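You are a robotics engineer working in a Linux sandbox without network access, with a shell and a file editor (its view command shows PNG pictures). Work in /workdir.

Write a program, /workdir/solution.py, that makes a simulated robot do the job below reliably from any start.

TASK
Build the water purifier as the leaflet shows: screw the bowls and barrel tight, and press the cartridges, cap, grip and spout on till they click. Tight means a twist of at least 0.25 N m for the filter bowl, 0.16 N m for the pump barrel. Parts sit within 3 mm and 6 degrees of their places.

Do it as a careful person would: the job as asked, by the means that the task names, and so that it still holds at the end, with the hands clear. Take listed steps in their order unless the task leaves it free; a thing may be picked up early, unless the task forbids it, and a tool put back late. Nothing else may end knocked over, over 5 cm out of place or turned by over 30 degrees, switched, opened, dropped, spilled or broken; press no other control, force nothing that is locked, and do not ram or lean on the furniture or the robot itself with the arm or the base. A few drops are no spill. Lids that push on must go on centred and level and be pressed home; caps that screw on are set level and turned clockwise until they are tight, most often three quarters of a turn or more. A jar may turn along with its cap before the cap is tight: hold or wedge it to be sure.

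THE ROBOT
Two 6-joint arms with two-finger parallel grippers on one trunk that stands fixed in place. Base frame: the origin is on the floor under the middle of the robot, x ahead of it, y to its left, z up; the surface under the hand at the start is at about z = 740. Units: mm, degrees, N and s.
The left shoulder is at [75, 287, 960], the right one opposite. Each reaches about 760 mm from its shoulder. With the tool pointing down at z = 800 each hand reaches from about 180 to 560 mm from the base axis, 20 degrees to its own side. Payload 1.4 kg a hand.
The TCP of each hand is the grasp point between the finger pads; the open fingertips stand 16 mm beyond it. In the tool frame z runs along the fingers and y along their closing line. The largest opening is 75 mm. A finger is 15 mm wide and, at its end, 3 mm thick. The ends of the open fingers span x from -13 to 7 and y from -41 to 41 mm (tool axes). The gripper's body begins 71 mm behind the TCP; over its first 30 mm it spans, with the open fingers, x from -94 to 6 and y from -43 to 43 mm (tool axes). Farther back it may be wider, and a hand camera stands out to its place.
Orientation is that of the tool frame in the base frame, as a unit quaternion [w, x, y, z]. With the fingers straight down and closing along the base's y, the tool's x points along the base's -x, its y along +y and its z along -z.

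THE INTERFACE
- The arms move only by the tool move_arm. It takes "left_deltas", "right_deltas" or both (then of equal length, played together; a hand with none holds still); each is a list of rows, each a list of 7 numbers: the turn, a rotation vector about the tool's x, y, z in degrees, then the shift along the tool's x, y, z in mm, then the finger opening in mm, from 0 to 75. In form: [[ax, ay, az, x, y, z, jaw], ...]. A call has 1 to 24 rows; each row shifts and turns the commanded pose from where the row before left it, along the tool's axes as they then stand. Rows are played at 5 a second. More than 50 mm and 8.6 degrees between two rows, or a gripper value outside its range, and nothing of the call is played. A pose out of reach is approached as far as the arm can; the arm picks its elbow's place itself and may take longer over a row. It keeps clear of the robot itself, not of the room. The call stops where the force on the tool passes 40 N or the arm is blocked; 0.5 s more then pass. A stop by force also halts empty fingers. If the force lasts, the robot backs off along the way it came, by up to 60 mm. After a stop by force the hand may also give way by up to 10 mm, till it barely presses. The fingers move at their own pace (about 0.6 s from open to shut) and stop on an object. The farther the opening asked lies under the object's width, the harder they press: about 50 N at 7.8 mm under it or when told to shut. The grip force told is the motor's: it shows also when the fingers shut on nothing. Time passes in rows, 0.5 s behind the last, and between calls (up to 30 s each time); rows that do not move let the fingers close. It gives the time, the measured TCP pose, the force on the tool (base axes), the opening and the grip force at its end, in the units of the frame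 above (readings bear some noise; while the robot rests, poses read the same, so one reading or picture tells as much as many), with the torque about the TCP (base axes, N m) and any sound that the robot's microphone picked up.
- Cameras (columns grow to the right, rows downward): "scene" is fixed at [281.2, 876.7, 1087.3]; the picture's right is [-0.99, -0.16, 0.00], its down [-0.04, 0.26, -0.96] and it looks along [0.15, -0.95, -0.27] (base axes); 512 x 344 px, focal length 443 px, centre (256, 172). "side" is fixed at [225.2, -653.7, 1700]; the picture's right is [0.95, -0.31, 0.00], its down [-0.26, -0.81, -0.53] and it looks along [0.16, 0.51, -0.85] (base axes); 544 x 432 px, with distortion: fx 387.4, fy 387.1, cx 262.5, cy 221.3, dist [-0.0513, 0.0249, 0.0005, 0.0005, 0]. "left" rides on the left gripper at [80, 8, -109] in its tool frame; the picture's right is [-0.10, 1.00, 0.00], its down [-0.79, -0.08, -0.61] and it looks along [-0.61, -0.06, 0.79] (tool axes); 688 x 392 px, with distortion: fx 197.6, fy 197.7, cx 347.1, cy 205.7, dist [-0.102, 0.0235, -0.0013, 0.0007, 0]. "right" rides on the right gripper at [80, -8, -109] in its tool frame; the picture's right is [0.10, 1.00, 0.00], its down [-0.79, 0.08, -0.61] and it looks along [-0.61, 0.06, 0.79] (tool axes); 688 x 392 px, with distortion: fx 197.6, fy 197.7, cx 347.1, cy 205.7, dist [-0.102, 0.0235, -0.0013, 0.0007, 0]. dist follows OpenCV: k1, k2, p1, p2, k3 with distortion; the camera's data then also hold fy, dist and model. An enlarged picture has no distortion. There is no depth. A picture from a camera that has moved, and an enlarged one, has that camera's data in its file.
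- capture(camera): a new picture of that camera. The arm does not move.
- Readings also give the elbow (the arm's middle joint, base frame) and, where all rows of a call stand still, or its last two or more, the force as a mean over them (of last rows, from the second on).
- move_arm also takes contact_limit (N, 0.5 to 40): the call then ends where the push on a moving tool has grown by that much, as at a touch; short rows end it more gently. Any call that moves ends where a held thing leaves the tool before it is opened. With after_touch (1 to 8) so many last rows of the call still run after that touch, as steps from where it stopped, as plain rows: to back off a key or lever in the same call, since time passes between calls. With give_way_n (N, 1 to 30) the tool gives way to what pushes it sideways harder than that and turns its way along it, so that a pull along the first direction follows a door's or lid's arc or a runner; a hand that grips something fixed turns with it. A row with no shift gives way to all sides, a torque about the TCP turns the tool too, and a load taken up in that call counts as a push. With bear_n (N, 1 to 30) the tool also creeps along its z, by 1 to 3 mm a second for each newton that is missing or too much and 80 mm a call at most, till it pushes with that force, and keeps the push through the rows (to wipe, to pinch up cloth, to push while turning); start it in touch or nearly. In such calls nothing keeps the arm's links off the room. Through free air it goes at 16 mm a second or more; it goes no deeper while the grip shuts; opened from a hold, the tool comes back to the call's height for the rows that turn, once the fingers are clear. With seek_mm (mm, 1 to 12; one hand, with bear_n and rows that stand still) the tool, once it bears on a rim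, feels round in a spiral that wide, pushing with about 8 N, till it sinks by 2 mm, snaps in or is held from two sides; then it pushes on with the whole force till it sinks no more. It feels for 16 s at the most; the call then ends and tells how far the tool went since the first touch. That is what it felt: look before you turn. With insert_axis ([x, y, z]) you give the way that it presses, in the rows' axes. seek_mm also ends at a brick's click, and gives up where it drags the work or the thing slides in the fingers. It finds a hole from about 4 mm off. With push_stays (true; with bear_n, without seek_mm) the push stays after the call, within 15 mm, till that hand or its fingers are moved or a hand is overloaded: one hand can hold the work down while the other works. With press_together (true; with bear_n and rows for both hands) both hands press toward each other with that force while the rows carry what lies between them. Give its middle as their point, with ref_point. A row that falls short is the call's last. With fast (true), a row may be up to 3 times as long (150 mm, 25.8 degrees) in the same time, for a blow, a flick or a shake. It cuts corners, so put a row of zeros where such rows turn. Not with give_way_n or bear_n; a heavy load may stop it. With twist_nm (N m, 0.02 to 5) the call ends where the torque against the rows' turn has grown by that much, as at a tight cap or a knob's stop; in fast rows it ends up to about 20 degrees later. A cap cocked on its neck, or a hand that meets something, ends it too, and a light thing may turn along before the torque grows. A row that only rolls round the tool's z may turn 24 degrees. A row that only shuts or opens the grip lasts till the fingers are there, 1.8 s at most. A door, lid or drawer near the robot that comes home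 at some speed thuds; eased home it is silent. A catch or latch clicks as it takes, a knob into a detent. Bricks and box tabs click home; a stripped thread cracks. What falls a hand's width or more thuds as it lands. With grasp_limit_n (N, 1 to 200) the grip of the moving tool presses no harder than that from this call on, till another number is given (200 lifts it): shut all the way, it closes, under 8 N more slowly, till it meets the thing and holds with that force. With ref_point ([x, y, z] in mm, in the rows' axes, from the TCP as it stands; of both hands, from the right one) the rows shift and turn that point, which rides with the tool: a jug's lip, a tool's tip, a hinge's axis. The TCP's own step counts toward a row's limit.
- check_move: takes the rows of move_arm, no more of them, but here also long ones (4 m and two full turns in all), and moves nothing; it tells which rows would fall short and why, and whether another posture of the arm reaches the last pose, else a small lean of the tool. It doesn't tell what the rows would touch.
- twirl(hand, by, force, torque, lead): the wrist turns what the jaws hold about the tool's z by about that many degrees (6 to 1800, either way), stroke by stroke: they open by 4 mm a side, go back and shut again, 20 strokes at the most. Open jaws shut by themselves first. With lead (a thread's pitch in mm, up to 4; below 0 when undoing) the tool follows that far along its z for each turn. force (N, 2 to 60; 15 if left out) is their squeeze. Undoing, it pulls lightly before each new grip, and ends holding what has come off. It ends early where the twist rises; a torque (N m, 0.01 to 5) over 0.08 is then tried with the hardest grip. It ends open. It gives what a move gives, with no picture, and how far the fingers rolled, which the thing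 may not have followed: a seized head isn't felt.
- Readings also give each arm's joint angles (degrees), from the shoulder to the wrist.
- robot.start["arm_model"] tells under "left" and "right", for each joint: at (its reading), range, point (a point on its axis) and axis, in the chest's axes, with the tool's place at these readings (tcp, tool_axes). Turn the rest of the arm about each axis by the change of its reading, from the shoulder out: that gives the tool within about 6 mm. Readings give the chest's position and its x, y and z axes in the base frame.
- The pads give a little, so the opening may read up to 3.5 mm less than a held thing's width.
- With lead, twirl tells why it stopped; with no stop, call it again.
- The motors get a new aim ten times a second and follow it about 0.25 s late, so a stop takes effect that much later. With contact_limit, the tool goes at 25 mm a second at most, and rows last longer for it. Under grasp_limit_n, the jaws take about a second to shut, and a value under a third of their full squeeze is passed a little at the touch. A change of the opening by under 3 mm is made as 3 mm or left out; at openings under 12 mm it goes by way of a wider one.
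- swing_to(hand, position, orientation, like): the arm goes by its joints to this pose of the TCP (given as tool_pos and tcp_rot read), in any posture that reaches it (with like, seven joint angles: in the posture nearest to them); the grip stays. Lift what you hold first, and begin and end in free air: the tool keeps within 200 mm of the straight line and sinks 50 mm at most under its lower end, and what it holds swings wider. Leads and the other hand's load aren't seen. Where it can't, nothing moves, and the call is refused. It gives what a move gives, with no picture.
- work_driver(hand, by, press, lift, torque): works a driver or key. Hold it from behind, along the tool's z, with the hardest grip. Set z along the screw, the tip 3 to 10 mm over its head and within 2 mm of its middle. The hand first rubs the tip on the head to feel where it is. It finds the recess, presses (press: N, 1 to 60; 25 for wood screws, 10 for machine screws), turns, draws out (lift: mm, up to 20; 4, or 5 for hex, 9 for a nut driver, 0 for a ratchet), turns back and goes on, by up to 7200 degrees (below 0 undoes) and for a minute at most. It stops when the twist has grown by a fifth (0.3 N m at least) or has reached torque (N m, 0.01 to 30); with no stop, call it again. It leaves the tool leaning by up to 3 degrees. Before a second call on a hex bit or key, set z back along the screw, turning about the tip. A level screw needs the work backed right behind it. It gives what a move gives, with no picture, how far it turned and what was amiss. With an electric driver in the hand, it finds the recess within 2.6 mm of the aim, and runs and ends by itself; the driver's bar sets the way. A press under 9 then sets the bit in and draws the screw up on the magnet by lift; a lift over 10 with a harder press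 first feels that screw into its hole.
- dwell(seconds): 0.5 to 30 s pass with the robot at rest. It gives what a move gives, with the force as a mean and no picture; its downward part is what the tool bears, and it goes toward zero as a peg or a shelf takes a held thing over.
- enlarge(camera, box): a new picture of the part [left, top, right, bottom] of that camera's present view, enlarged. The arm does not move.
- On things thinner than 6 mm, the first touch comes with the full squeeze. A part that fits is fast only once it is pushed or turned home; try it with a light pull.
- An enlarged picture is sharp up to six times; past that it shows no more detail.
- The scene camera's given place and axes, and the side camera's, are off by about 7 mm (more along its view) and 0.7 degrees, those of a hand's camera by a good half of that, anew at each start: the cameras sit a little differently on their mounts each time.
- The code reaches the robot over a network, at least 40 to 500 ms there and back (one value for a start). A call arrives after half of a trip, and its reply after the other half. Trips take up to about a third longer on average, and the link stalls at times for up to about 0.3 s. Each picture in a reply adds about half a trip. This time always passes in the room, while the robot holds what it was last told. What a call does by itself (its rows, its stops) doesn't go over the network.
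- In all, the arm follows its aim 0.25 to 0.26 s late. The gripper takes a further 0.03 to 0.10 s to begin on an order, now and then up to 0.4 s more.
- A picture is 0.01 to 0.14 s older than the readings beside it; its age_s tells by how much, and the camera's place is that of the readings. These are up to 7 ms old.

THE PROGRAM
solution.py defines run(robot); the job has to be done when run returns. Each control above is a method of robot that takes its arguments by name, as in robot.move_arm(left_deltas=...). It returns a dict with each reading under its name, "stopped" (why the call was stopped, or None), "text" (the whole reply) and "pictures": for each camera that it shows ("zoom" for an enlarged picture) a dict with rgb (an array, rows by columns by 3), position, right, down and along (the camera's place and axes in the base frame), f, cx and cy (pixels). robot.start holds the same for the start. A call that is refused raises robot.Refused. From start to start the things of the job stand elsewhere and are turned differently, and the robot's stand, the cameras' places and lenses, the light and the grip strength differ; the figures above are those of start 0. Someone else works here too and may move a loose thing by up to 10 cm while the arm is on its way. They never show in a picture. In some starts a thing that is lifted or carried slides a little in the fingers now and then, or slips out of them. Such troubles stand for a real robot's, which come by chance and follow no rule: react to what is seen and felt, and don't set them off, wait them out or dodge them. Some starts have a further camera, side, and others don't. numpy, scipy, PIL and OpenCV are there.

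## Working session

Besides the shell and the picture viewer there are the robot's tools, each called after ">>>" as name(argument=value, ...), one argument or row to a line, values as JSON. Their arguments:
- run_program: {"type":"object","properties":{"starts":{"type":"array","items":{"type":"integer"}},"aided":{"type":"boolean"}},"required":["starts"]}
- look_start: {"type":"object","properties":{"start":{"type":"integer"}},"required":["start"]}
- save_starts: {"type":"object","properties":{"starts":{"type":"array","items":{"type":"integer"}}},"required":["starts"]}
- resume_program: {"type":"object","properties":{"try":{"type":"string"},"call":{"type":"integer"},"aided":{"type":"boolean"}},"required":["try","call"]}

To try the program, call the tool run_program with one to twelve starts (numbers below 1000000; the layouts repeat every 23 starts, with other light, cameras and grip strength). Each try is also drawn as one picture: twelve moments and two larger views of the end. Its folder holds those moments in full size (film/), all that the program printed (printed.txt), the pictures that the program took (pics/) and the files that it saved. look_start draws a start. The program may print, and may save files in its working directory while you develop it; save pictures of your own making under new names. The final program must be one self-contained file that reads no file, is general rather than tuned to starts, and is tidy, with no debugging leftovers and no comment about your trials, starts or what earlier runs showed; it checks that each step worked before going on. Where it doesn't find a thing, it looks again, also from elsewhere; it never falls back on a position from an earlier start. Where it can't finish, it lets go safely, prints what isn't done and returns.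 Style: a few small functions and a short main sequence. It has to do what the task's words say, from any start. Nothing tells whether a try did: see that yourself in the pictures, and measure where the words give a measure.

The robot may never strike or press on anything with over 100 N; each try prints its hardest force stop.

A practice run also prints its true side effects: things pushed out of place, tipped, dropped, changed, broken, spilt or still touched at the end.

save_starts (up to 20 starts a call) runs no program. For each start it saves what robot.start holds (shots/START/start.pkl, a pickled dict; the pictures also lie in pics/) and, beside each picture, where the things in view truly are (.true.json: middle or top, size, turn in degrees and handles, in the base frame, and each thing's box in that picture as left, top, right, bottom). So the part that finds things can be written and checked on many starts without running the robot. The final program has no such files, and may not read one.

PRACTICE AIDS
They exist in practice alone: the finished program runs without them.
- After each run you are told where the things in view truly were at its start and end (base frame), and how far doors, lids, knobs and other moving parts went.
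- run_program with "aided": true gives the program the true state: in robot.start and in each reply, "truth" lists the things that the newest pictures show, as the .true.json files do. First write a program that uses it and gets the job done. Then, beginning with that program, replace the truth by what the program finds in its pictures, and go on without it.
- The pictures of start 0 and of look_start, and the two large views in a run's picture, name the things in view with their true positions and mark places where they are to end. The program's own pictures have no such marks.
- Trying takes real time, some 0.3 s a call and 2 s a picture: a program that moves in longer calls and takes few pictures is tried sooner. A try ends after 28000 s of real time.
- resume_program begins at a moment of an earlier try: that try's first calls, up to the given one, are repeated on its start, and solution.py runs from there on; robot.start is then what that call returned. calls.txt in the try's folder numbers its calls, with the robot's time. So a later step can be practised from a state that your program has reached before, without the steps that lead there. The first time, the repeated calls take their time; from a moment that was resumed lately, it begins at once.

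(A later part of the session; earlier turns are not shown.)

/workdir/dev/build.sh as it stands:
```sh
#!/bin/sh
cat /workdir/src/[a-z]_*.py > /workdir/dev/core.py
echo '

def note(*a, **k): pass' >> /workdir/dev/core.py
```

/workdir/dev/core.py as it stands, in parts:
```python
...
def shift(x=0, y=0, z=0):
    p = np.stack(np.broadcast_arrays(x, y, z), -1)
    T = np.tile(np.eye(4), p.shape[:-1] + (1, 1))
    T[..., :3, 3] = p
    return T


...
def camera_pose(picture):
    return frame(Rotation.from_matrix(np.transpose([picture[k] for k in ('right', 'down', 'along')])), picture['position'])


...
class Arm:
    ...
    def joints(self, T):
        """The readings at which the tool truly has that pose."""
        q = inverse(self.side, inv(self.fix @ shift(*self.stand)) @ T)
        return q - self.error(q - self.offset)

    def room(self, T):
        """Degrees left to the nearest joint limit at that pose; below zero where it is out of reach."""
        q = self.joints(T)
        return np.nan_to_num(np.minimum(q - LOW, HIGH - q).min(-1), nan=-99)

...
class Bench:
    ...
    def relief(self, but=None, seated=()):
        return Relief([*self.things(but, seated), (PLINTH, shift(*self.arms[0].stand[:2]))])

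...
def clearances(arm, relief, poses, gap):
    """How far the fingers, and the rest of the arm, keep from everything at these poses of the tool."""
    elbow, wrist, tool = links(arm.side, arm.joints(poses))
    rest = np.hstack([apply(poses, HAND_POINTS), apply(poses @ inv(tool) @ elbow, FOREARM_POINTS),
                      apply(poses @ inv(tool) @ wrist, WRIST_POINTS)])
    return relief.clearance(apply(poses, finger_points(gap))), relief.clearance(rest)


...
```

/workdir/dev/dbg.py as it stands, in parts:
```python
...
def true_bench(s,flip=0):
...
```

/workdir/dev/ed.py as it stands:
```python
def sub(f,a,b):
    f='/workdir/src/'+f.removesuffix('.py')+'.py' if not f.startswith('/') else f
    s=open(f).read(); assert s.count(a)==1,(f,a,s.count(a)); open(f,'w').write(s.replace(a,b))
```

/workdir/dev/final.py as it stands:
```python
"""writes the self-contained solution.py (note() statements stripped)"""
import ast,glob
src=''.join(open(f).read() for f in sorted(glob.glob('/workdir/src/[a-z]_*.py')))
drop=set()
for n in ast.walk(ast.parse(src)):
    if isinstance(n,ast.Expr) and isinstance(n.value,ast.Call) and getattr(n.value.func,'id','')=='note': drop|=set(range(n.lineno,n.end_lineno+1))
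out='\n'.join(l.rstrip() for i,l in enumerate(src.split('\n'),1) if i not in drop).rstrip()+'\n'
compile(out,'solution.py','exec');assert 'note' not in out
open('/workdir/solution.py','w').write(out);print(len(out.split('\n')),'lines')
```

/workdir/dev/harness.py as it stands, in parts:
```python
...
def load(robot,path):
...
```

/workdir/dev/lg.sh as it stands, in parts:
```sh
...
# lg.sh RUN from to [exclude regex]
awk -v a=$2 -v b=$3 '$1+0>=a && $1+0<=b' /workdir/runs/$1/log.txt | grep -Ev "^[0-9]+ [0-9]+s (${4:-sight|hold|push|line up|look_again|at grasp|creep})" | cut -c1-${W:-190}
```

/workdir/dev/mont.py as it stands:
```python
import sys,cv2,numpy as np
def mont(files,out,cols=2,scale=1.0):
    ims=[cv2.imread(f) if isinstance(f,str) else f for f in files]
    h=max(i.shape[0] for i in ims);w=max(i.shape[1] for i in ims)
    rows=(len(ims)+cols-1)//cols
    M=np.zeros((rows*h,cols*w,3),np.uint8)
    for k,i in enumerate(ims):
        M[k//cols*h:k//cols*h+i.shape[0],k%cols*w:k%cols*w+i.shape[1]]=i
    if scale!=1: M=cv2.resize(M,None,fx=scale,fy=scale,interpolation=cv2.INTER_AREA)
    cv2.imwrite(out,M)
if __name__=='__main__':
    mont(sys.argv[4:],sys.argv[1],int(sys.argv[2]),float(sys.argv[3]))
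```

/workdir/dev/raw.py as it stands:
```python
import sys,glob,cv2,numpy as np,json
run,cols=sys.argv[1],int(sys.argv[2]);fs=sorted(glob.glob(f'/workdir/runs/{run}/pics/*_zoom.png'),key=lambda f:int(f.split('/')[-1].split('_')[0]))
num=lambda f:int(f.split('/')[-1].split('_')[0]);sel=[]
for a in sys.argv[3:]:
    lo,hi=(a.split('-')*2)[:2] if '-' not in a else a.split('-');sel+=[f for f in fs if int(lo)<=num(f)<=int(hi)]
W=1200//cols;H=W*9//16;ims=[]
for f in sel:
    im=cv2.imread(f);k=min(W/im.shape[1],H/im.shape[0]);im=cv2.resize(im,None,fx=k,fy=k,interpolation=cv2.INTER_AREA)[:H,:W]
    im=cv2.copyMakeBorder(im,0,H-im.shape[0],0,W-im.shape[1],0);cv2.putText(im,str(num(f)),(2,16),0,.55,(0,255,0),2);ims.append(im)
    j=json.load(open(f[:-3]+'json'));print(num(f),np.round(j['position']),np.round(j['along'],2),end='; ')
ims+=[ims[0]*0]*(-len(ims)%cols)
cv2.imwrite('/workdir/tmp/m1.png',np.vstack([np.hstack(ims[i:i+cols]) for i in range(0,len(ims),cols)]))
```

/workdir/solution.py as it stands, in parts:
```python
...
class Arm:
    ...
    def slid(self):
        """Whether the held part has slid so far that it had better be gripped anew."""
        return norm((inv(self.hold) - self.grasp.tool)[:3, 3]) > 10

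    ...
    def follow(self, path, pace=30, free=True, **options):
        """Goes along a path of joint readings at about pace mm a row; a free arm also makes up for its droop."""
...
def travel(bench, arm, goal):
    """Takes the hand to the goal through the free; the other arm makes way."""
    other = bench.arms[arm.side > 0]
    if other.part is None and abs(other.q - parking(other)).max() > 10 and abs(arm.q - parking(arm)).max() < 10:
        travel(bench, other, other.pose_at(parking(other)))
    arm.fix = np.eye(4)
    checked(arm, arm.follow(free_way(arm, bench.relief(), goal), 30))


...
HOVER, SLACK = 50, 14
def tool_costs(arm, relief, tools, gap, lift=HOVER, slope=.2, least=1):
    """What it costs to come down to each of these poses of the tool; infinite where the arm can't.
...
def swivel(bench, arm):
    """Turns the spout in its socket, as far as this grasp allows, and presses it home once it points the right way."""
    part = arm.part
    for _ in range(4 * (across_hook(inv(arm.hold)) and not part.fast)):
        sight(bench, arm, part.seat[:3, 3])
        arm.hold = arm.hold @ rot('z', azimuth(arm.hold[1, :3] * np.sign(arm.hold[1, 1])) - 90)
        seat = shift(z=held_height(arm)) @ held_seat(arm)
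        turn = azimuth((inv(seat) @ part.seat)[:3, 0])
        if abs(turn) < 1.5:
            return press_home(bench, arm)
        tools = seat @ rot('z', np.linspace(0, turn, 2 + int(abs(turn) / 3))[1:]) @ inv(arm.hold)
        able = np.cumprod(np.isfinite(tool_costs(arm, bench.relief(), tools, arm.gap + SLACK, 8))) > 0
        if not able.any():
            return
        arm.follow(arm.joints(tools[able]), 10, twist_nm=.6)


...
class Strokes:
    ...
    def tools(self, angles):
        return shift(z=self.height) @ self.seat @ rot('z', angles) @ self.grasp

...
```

View /workdir/tmp/m1.png

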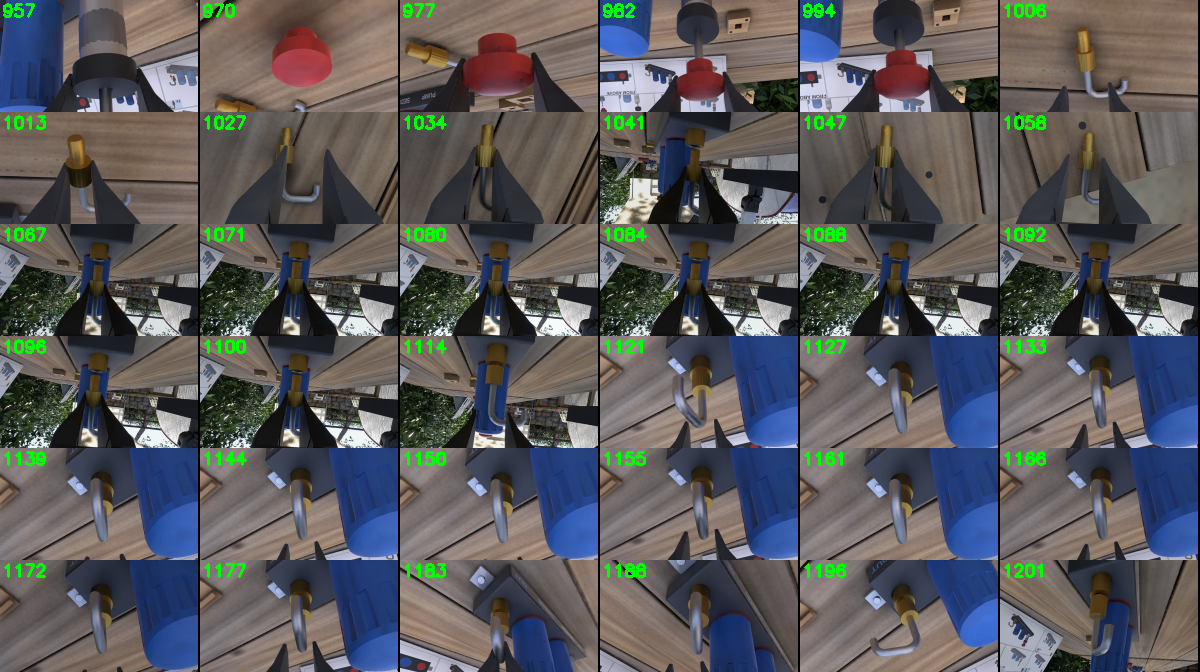

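```bash
cd /workdir; python3 dev/raw.py 061_start160 4 1114-1140 1179-1203 | tr ';' '\n' | paste - - ; tail -n +1040 runs/061_start160/calls.txt | awk '{printf "%s:%s:%s ", $1,$2,substr($4,1,1)}'
```

```text
1114 [ 505. -106.  841.] [-0.02  0.99  0.14]	 1118 [403. 108. 971.] [ 0.76 -0.47 -0.46]
 1121 [402. 110. 925.] [ 0.75 -0.47 -0.46]	 1124 [409. 113. 905.] [ 0.74 -0.48 -0.47]
 1127 [404. 118. 957.] [ 0.73 -0.49 -0.48]	 1130 [407. 108. 963.] [ 0.76 -0.47 -0.45]
 1133 [402. 111. 929.] [ 0.75 -0.48 -0.46]	 1136 [410. 111. 905.] [ 0.74 -0.47 -0.48]
 1139 [403. 117. 957.] [ 0.73 -0.47 -0.49]	 1180 [408. 112. 909.] [ 0.74 -0.47 -0.47]
 1183 [427. -45. 909.] [ 0.58  0.65 -0.48]	 1185 [433. -46. 910.] [ 0.55  0.68 -0.49]
 1188 [436. -48. 946.] [ 0.57  0.66 -0.49]	 1192 [432. -37. 948.] [ 0.55  0.79 -0.27]
 1196 [ 300.  106. 1049.] [ 0.77 -0.43 -0.47]	 1198 [446. -94. 889.] [0.57 0.81 0.11]
 1201 [439. -81. 881.] [0.46 0.88 0.14]	 
1040:1880.6:m 1041:1881.7:m 1042:1882.7:m 1043:1883.7:m 1044:1884.8:m 1045:1885.8:m 1046:1886.8:m 1047:1887.8:m 1048:1888.8:m 1049:1890.3:m 1050:1890.4:e 1051:1892.1:m 1052:1894.2:m 1053:1894.3:e 1054:1901.8:m 1055:1902.9:m 1056:1907.6:m 1057:1907.7:e 1058:1910.5:m 1059:1912.0:m 1060:1912.1:e 1061:1915.4:m 1062:1916.4:m 1063:1916.5:e 1064:1918.8:m 1065:1920.8:m 1066:1920.9:e 1067:1924.2:m 1068:1924.3:e 1069:1927.0:m 1070:1928.5:m 1071:1928.6:e 1072:1932.1:m 1073:1933.1:m 1074:1933.2:e 1075:1935.0:m 1076:1937.0:m 1077:1937.2:e 1078:1940.4:m 1079:1940.5:e 1080:1943.2:m 1081:1944.6:m 1082:1944.7:e 1083:1948.2:m 1084:1949.2:m 1085:1949.4:e 1086:1951.5:m 1087:1953.5:m 1088:1953.7:e 1089:1956.8:m 1090:1956.9:e 1091:1959.6:m 1092:1961.3:m 1093:1961.4:e 1094:1964.7:m 1095:1965.7:m 1096:1965.8:e 1097:1968.2:m 1098:1970.2:m 1099:1970.3:e 1100:1973.5:m 1101:1973.6:e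 1102:1976.4:m 1103:1977.8:m 1104:1978.0:e 1105:1981.5:m 1106:1982.6:m 1107:1982.7:e 1108:1984.4:m 1109:1986.5:m 1110:1986.6:e 1111:1989.8:m 1112:1989.9:e 1113:1992.6:m 1114:1994.0:m 1115:1994.1:e 1116:1997.2:m 1117:1998.2:m 1118:1998.4:e 1119:2005.0:m 1120:2010.2:m 1121:2010.3:e 1122:2012.2:m 1123:2012.4:e 1124:2014.2:m 1125:2015.8:m 1126:2015.9:e 1127:2022.1:m 1128:2027.5:m 1129:2027.7:e 1130:2031.2:m 1131:2036.5:m 1132:2040.8:m 1133:2041.0:e 1134:2047.9:m 1135:2048.0:e 1136:2051.1:m 1137:2051.9:m 1138:2052.1:e 1139:2054.6:m 1140:2056.8:m 1141:2060.9:m 1142:2065.9:m 
```

View /workdir/tmp/m1.png

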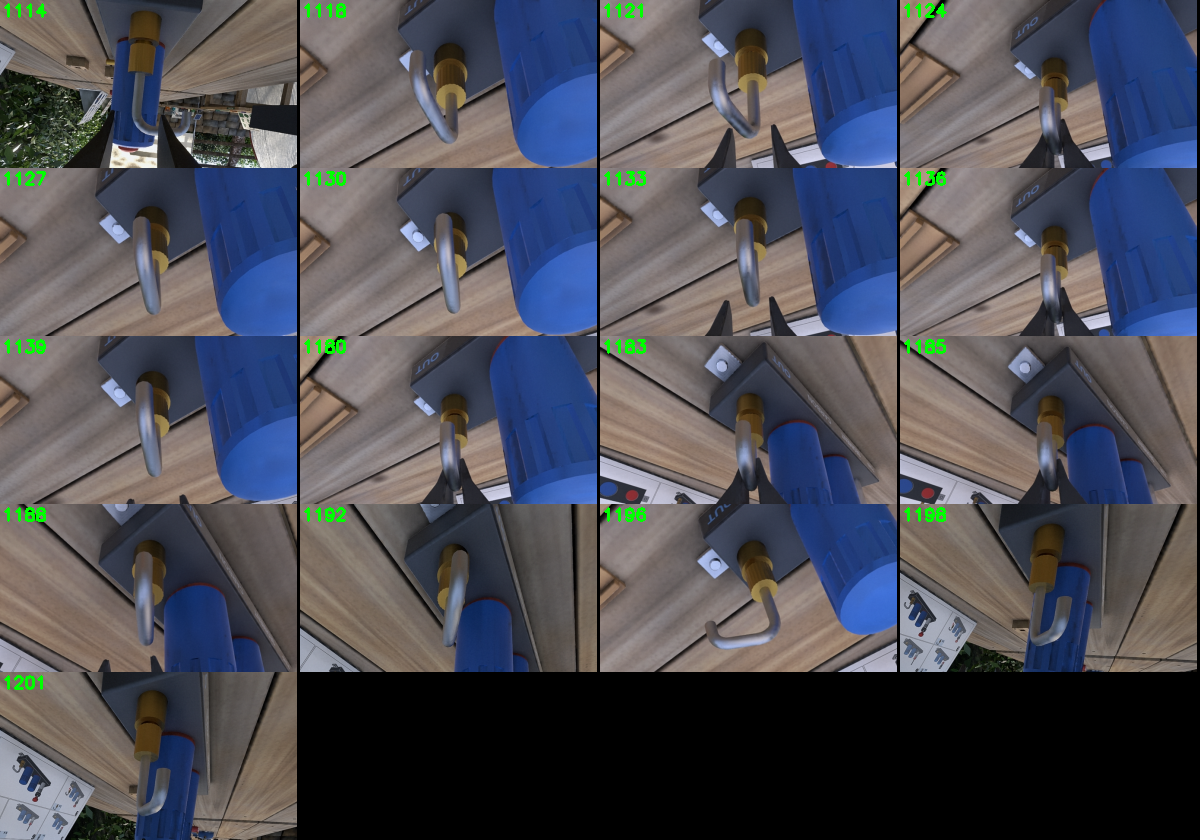

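```bash
cd /workdir; for d in runs/059_* runs/060_*; do echo -n "${d: -3} "; awk '/=== spout/{f=1} f' $d/log.txt | grep -E "entered|swivel|placed| grasp " | sed -E 's/^[0-9]+ [0-9]+s //; s/grasp part=spout cost=([0-9.]+) arm=(.).*/G\2\1/; s/entered off=\[(\S+ ){5}(\S+)\].*/E\2/; s/swivel turn=(\S+)\.[0-9]+ off=\[(\S+) (\S+) \S+ (\S+) (\S+) (\S+)\]/S\1(\2,\3|\4,\5,\6)/; s/placed #[0-9]+ met=(\S+) off=\[\S+ \S+ (\S+)\.[0-9] \S+ \S+ (\S+)\]/P\1:\2:\3/' | tr '\n' ' '; echo; done; cd dev; cat > s160.py <<'E'
from dbg import *
import json,glob,sys
B=true_bench(22);st=B.arms[0].stand
for p in B.parts[:10]: p.pose,p.fitted=(p.seat@shift(z=-22) if p.name=='seal' else p.seat),True
B.parts[10].pose=None;R=B.relief()
for n in (1124,1136,1180,1185,1201):
    f=[x for x in glob.glob(f'/workdir/runs/061_start160/pics/*{n}_zoom.json') if int(x.split('/')[-1].split('_')[0])==n][0]
    for a in B.arms:
        T=shift(*st)@camera_pose(json.load(open(f)))@inv(a.mount)
        if a.room(T)>-10: print(n,a.name,a.joints(T),'room',a.room(T),'clear',clearances(a,R,T[None],22),'slope %.2f'%T[2,1])
E
python3 s160.py
```

```text
138 Gr20.64 at grasp off=[0.6 0.1 0.1 0.5 -1.2 -1.0] stopped=None E2.4 P0.71:-84:1.1 Gr6.34 P0.51:-84:1.3 P0.55:-84:1.2 at grasp off=[0.2 0.8 -0.1 6.0 0.5 -0.2] stopped=None S85(-0.5,-0.3|0.5,0.2,1.2) S0(0.3,0.9|-0.1,-0.0,2.1) P0.67:-2:0.1 
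139 Gr30.86 at grasp off=[0.2 -0.3 0.0 1.7 -2.8 0.1] stopped=None Gr21.44 at grasp off=[-0.0 -0.0 0.2 0.4 -0.9 -0.5] stopped=None E1.8 P0.63:-75:1.3 Gr6.07 P0.69:-76:1.6 P0.72:-76:1.6 at grasp off=[0.3 0.3 0.2 3.0 -3.6 1.0] stopped=None S76(-1.2,-0.5|1.7,-0.2,0.3) S0(-0.4,0.5|-0.1,2.1,0.1) P0.68:-0:-0.0 
141 Gl28.98 at grasp off=[-0.2 -0.3 0.3 -0.2 -0.0 0.8] stopped=None Gr20.49 at grasp off=[-0.0 0.0 0.1 0.9 0.0 0.6] stopped=None E2.8 P0.62:-78:1.1 Gr6.39 P0.58:-81:1.7 P0.67:-81:1.8 at grasp off=[0.1 0.2 -0.3 2.3 -1.4 0.0] stopped=None S81(-1.2,0.2|0.1,-0.2,1.9) S0(-0.1,-0.2|0.3,0.8,1.1) P0.62:0:0.1 
142 Gl29.83 at grasp off=[-0.1 0.1 -0.1 0.4 0.5 -1.2] stopped=None Gr21.34 at grasp off=[0.0 0.1 -0.2 1.2 0.1 0.6] stopped=None E18.2 E2.5 P0.70:-78:1.7 Gr6.07 P0.56:-77:2.3 P0.77:-74:1.7 at grasp off=[0.2 0.2 0.2 4.0 -2.3 0.6] stopped=None S74(-0.1,0.0|0.6,0.3,1.2) S-0(-0.8,0.8|0.0,0.0,1.2) P0.78:1:-0.1 
144 Gr35.40 Gr40.65 Gr45.71 Gr51.26 Gr59.05 Gr64.47 Gr70.10 Gr76.67 Gr81.82 Gr87.38 P0.18:74:0.7 P0.12:74:11.7 P0.17:70:1.1 P0.15:71:1.0 
145 Gr27.26 at grasp off=[-0.4 0.1 -0.2 0.4 2.5 -1.3] stopped=None E2.0 P0.71:-104:1.4 Gr9.79 P0.47:-104:0.7 P0.45:-102:0.4 at grasp off=[0.3 0.1 0.3 -0.2 -0.6 -0.4] stopped=None S103(0.8,0.1|2.4,-0.4,-1.1) S-0(0.5,-0.0|-0.2,2.6,-1.1) P0.77:2:0.1 
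146 Gl30.56 at grasp off=[-0.1 0.4 0.1 2.0 1.1 2.1] stopped=None Gr21.77 at grasp off=[0.0 -0.1 0.3 0.3 -0.9 -0.8] stopped=None E2.1 P0.68:-87:1.6 Gr6.51 P0.74:-85:1.6 P0.66:-85:1.8 at grasp off=[-0.1 0.1 0.1 2.5 -0.7 -0.5] stopped=None S85(-0.5,-0.3|1.3,0.4,1.4) S0(0.0,-0.7|0.2,0.7,0.6) P0.68:-0:-0.0 
147 Gr20.71 at grasp off=[0.4 -0.3 0.2 -1.4 -0.3 -0.5] stopped=None E1.7 P0.72:-92:1.7 Gr6.80 P0.58:-91:1.1 P0.69:-89:1.4 at grasp off=[-0.2 0.2 -0.2 2.8 -1.5 0.5] stopped=None S88(0.2,-0.4|1.1,0.1,1.2) S0(-1.4,0.1|0.3,-0.3,1.7) P0.69:0:-0.1 
153 Gr21.25 at grasp off=[0.5 -0.1 0.6 -2.2 -2.0 -1.0] stopped=None E1.9 P0.81:-99:1.8 Gr7.56 P0.73:-96:1.5 P0.72:-96:1.6 at grasp off=[0.2 0.2 0.1 1.2 -1.1 -0.5] stopped=None S95(-0.6,-0.1|0.6,-0.4,1.1) S-0(0.4,-0.7|0.4,1.2,0.9) P0.77:0:0.3 
154 Gl29.83 at grasp off=[-0.1 -0.1 -0.2 0.3 0.7 1.9] stopped=None Gr20.97 at grasp off=[-0.1 -0.0 -0.2 0.4 0.4 -1.5] stopped=None E2.3 P0.84:-112:1.7 Gr9.46 P0.61:-95:1.4 P0.73:-95:0.6 at grasp off=[0.3 0.0 -0.1 0.8 -2.3 1.9] stopped=None S95(0.8,-0.9|1.4,-0.6,0.4) S41(0.2,0.1|1.2,1.2,-0.2) P0.65:-43:-0.1 Gr6.60 P0.72:-42:1.4 P0.73:-42:1.0 at grasp off=[-0.2 0.1 0.2 2.5 1.2 0.8] stopped=None S42(0.0,-0.5|0.2,0.6,1.4) S0(-0.4,-0.0|0.4,0.3,1.3) P0.77:1:-0.0 
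155 Gl30.20 at grasp off=[-0.2 -0.2 -0.2 1.6 1.2 1.0] stopped=None Gr20.47 at grasp off=[0.6 -0.1 0.0 0.4 -1.6 -0.7] stopped=None E2.4 P0.65:-85:1.5 Gr6.14 P0.72:-83:1.7 P0.76:-82:1.7 at grasp off=[-0.1 -0.3 0.2 -0.2 -0.2 0.4] stopped=None S82(-0.6,-0.1|0.6,-0.1,1.0) S0(-0.5,-0.7|0.4,1.4,0.5) P0.67:0:0.0 
159 Gr20.48 at grasp off=[0.4 -0.1 0.5 -1.4 -2.6 -1.5] stopped=None E18.8 E2.7 P0.79:-102:1.8 Gr8.15 P0.63:-85:1.8 P0.59:-84:1.6 at grasp off=[-0.0 -0.4 -0.2 0.7 -0.2 0.5] stopped=None S84(-0.5,-0.0|-0.9,-0.4,2.3) S0(0.6,-0.5|0.6,4.1,-1.5) P0.61:-0:0.2 
144 Gr35.40 at grasp off=[0.1 -0.8 0.2 -2.6 0.7 1.7] stopped=None Gr20.45 at grasp off=[0.1 -0.5 -0.2 -1.1 0.5 0.1] stopped=None E23.0 E20.3 E18.2 E18.4 E4.1 P0.74:-82:1.5 Gr6.06 P0.79:-81:1.4 P0.79:-81:1.5 at grasp off=[-0.1 0.5 -0.1 3.7 -0.1 0.8] stopped=None S81(-0.4,-0.4|0.2,-0.3,1.3) S0(-0.4,-0.1|0.2,0.0,1.2) P0.74:-0:0.0 
1124 left [-29.02  46.38  72.48  36.89   1.25  -1.02] room 40.48074172965346 clear (array([-5.39]), array([1.61])) slope -0.03
1136 left [-28.98  46.95  71.39  37.79   1.11  -1.9 ] room 39.39292366910915 clear (array([-5.44]), array([1.55])) slope -0.03
1180 left [-28.92  46.05  72.06  37.94   1.34  -1.94] room 40.05827881850455 clear (array([-1.48]), array([5.45])) slope -0.04
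1185 left [-32.58  64.28  36.73  77.25 -22.93 -87.46] room 4.730448556304886 clear (array([2.]), array([16.])) slope -0.01
1185 right [36.17 67.74 31.43 58.82 -6.54 -6.59] room -0.5712208643948671 clear (array([2.]), array([16.])) slope 0.06
1201 right [ 31.88  32.67 100.74 -11.01 -22.78 -14.76] room 61.222025158809245 clear (array([16.]), array([16.])) slope -0.01
```

```bash
cd /workdir; L=$(ls runs/061_start167/pics | grep zoom.png | sed 's/_.*//' | sort -n | awk '$1>=440 && $1<=600' | head -30 | sed 's/^0*//' | tr '\n' ' '); python3 dev/raw.py 061_start167 6 $L | tr ';' '\n' | paste - - - | cut -c1-170
```

```text
440 [408. -70. 910.] [ 0.74  0.61 -0.29]	 442 [407. -67. 918.] [ 0.75  0.6  -0.29]	 444 [408. -68. 912.] [ 0.74  0.6  -0.29]
 452 [408. -71. 903.] [ 0.74  0.61 -0.26]	 478 [408. -68. 913.] [ 0.73  0.6  -0.31]	 480 [410. -69. 916.] [ 0.73  0.62 -0.29]
 482 [409. -70. 913.] [ 0.74  0.61 -0.28]	 490 [405. -73. 912.] [ 0.73  0.62 -0.3 ]	 492 [409. -67. 918.] [ 0.73  0.61 -0.3 ]
 495 [408. -70. 913.] [ 0.74  0.61 -0.28]	 497 [410. -71. 915.] [ 0.73  0.61 -0.29]	 499 [409. -70. 911.] [ 0.73  0.61 -0.29]
 501 [408. -68. 916.] [ 0.74  0.61 -0.28]	 503 [411. -69. 916.] [ 0.73  0.61 -0.3 ]	 513 [410. -71. 906.] [ 0.73  0.62 -0.29]
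 532 [403. -77. 953.] [ 0.73  0.62 -0.29]	 535 [485. 175. 873.] [ 0.93 -0.1  -0.34]	 538 [483. 174. 826.] [ 0.93 -0.09 -0.35]
 542 [485. 176. 845.] [ 0.92 -0.09 -0.37]	 549 [ 348.  324. 1069.] [ 0.64 -0.01 -0.77]	 550 [ 348.  324. 1069.] [ 0.64 -0.01 -0.77]
 551 [ 348.  324. 1069.] [ 0.64 -0.01 -0.77]	 552 [ 348.  324. 1069.] [ 0.64 -0.01 -0.77]	 555 [ 268.  358. 1075.] [ 0.53 -0.05 -0.84]
 557 [ 414.  357. 1052.] [ 0.76  0.02 -0.65]	 558 [ 414.  357. 1052.] [ 0.76  0.02 -0.65]	 559 [ 414.  357. 1052.] [ 0.76  0.02 -0.65]
 561 [ 387.  184. 1080.] [ 0.72 -0.37 -0.59]	 562 [ 387.  184. 1080.] [ 0.72 -0.37 -0.59]	 563 [ 387.  184. 1080.] [ 0.72 -0.37 -0.59]
 		
```

View /workdir/tmp/m1.png

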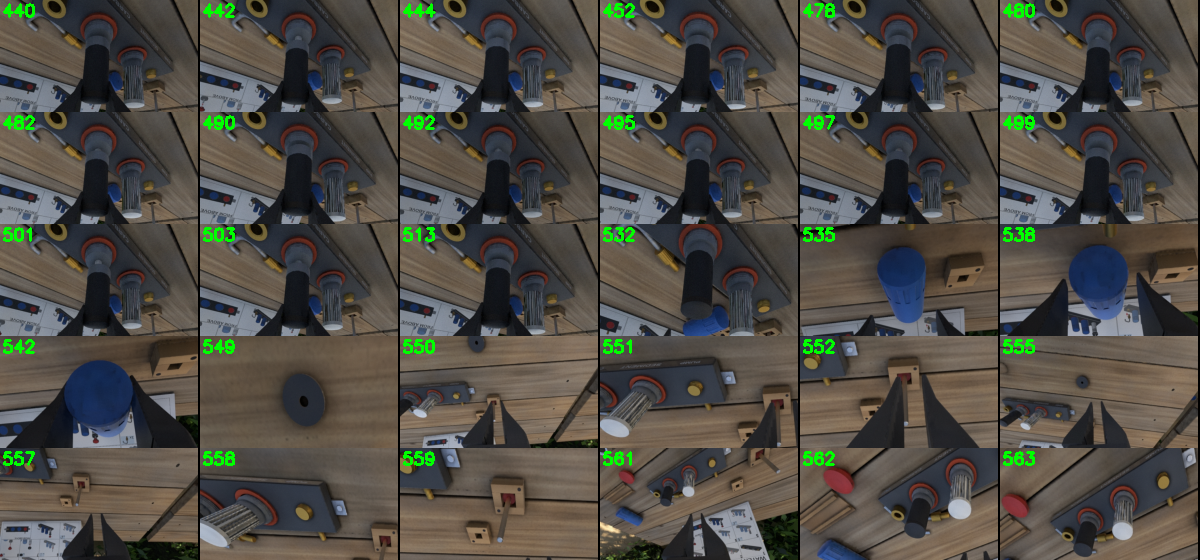

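```bash
cd /workdir/dev; python3 - <<'E'
import ed
ed.sub('j_fit','''        able = np.cumprod(np.isfinite(tool_costs(arm, bench.relief(), tools, arm.gap + SLACK, 8))) > 0
        if not able.any():
            return
        arm.follow(arm.joints(tools[able]), 10, twist_nm=.6)
''','''        able = np.isfinite(tool_costs(arm, bench.relief(), tools, arm.gap + SLACK, 8))
        able[:able[:6].argmax()] = True  # The turn may begin in a tight spot if it soon leads out of it.
        if not able[0]:
            return arm.shunned.append(arm.pose)
        arm.follow(arm.joints(tools[np.logical_and.accumulate(able)]), 10, twist_nm=.6)
''')
ed.sub('k_main','''anew."""
    for _ in range(10):''','''anew."""
    for _ in range(15):''')
ed.sub('f_bench','''goal), 30))''','''goal), 20 if arm.part else 30))''')
E
sh build.sh; timeout 200 python3 dry.py 3 | cut -c1-260; cd ..; python3 dev/final.py; cp solution.py tmp/final_v3.py; rm -rf tmp/src_062; cp -r src tmp/src_062; diff tmp/final_v2.py solution.py
```

```text
3 OK 65s  sed:g SEA:g[seal has hooked on its boss @fasten>work_seal_down]g SEA:g SED:g~g CAR:[right arm cannot reach there @place>bring>pick_up>take>move>follow]g*2~ BOW:g*3 BOW:g*2 BAR:g*2~g~ PIS:g CAP:g GRI:g SPO:g*3
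1790 lines
904c904
<     checked(arm, arm.follow(free_way(arm, bench.relief(), goal), 30))
---
>     checked(arm, arm.follow(free_way(arm, bench.relief(), goal), 20 if arm.part else 30))
1544,1547c1544,1548
<         able = np.cumprod(np.isfinite(tool_costs(arm, bench.relief(), tools, arm.gap + SLACK, 8))) > 0
<         if not able.any():
<             return
<         arm.follow(arm.joints(tools[able]), 10, twist_nm=.6)
---
>         able = np.isfinite(tool_costs(arm, bench.relief(), tools, arm.gap + SLACK, 8))
>         able[:able[:6].argmax()] = True  # The turn may begin in a tight spot if it soon leads out of it.
>         if not able[0]:
>             return arm.shunned.append(arm.pose)
>         arm.follow(arm.joints(tools[np.logical_and.accumulate(able)]), 10, twist_nm=.6)
1759c1760
<     for _ in range(10):
---
>     for _ in range(15):
```

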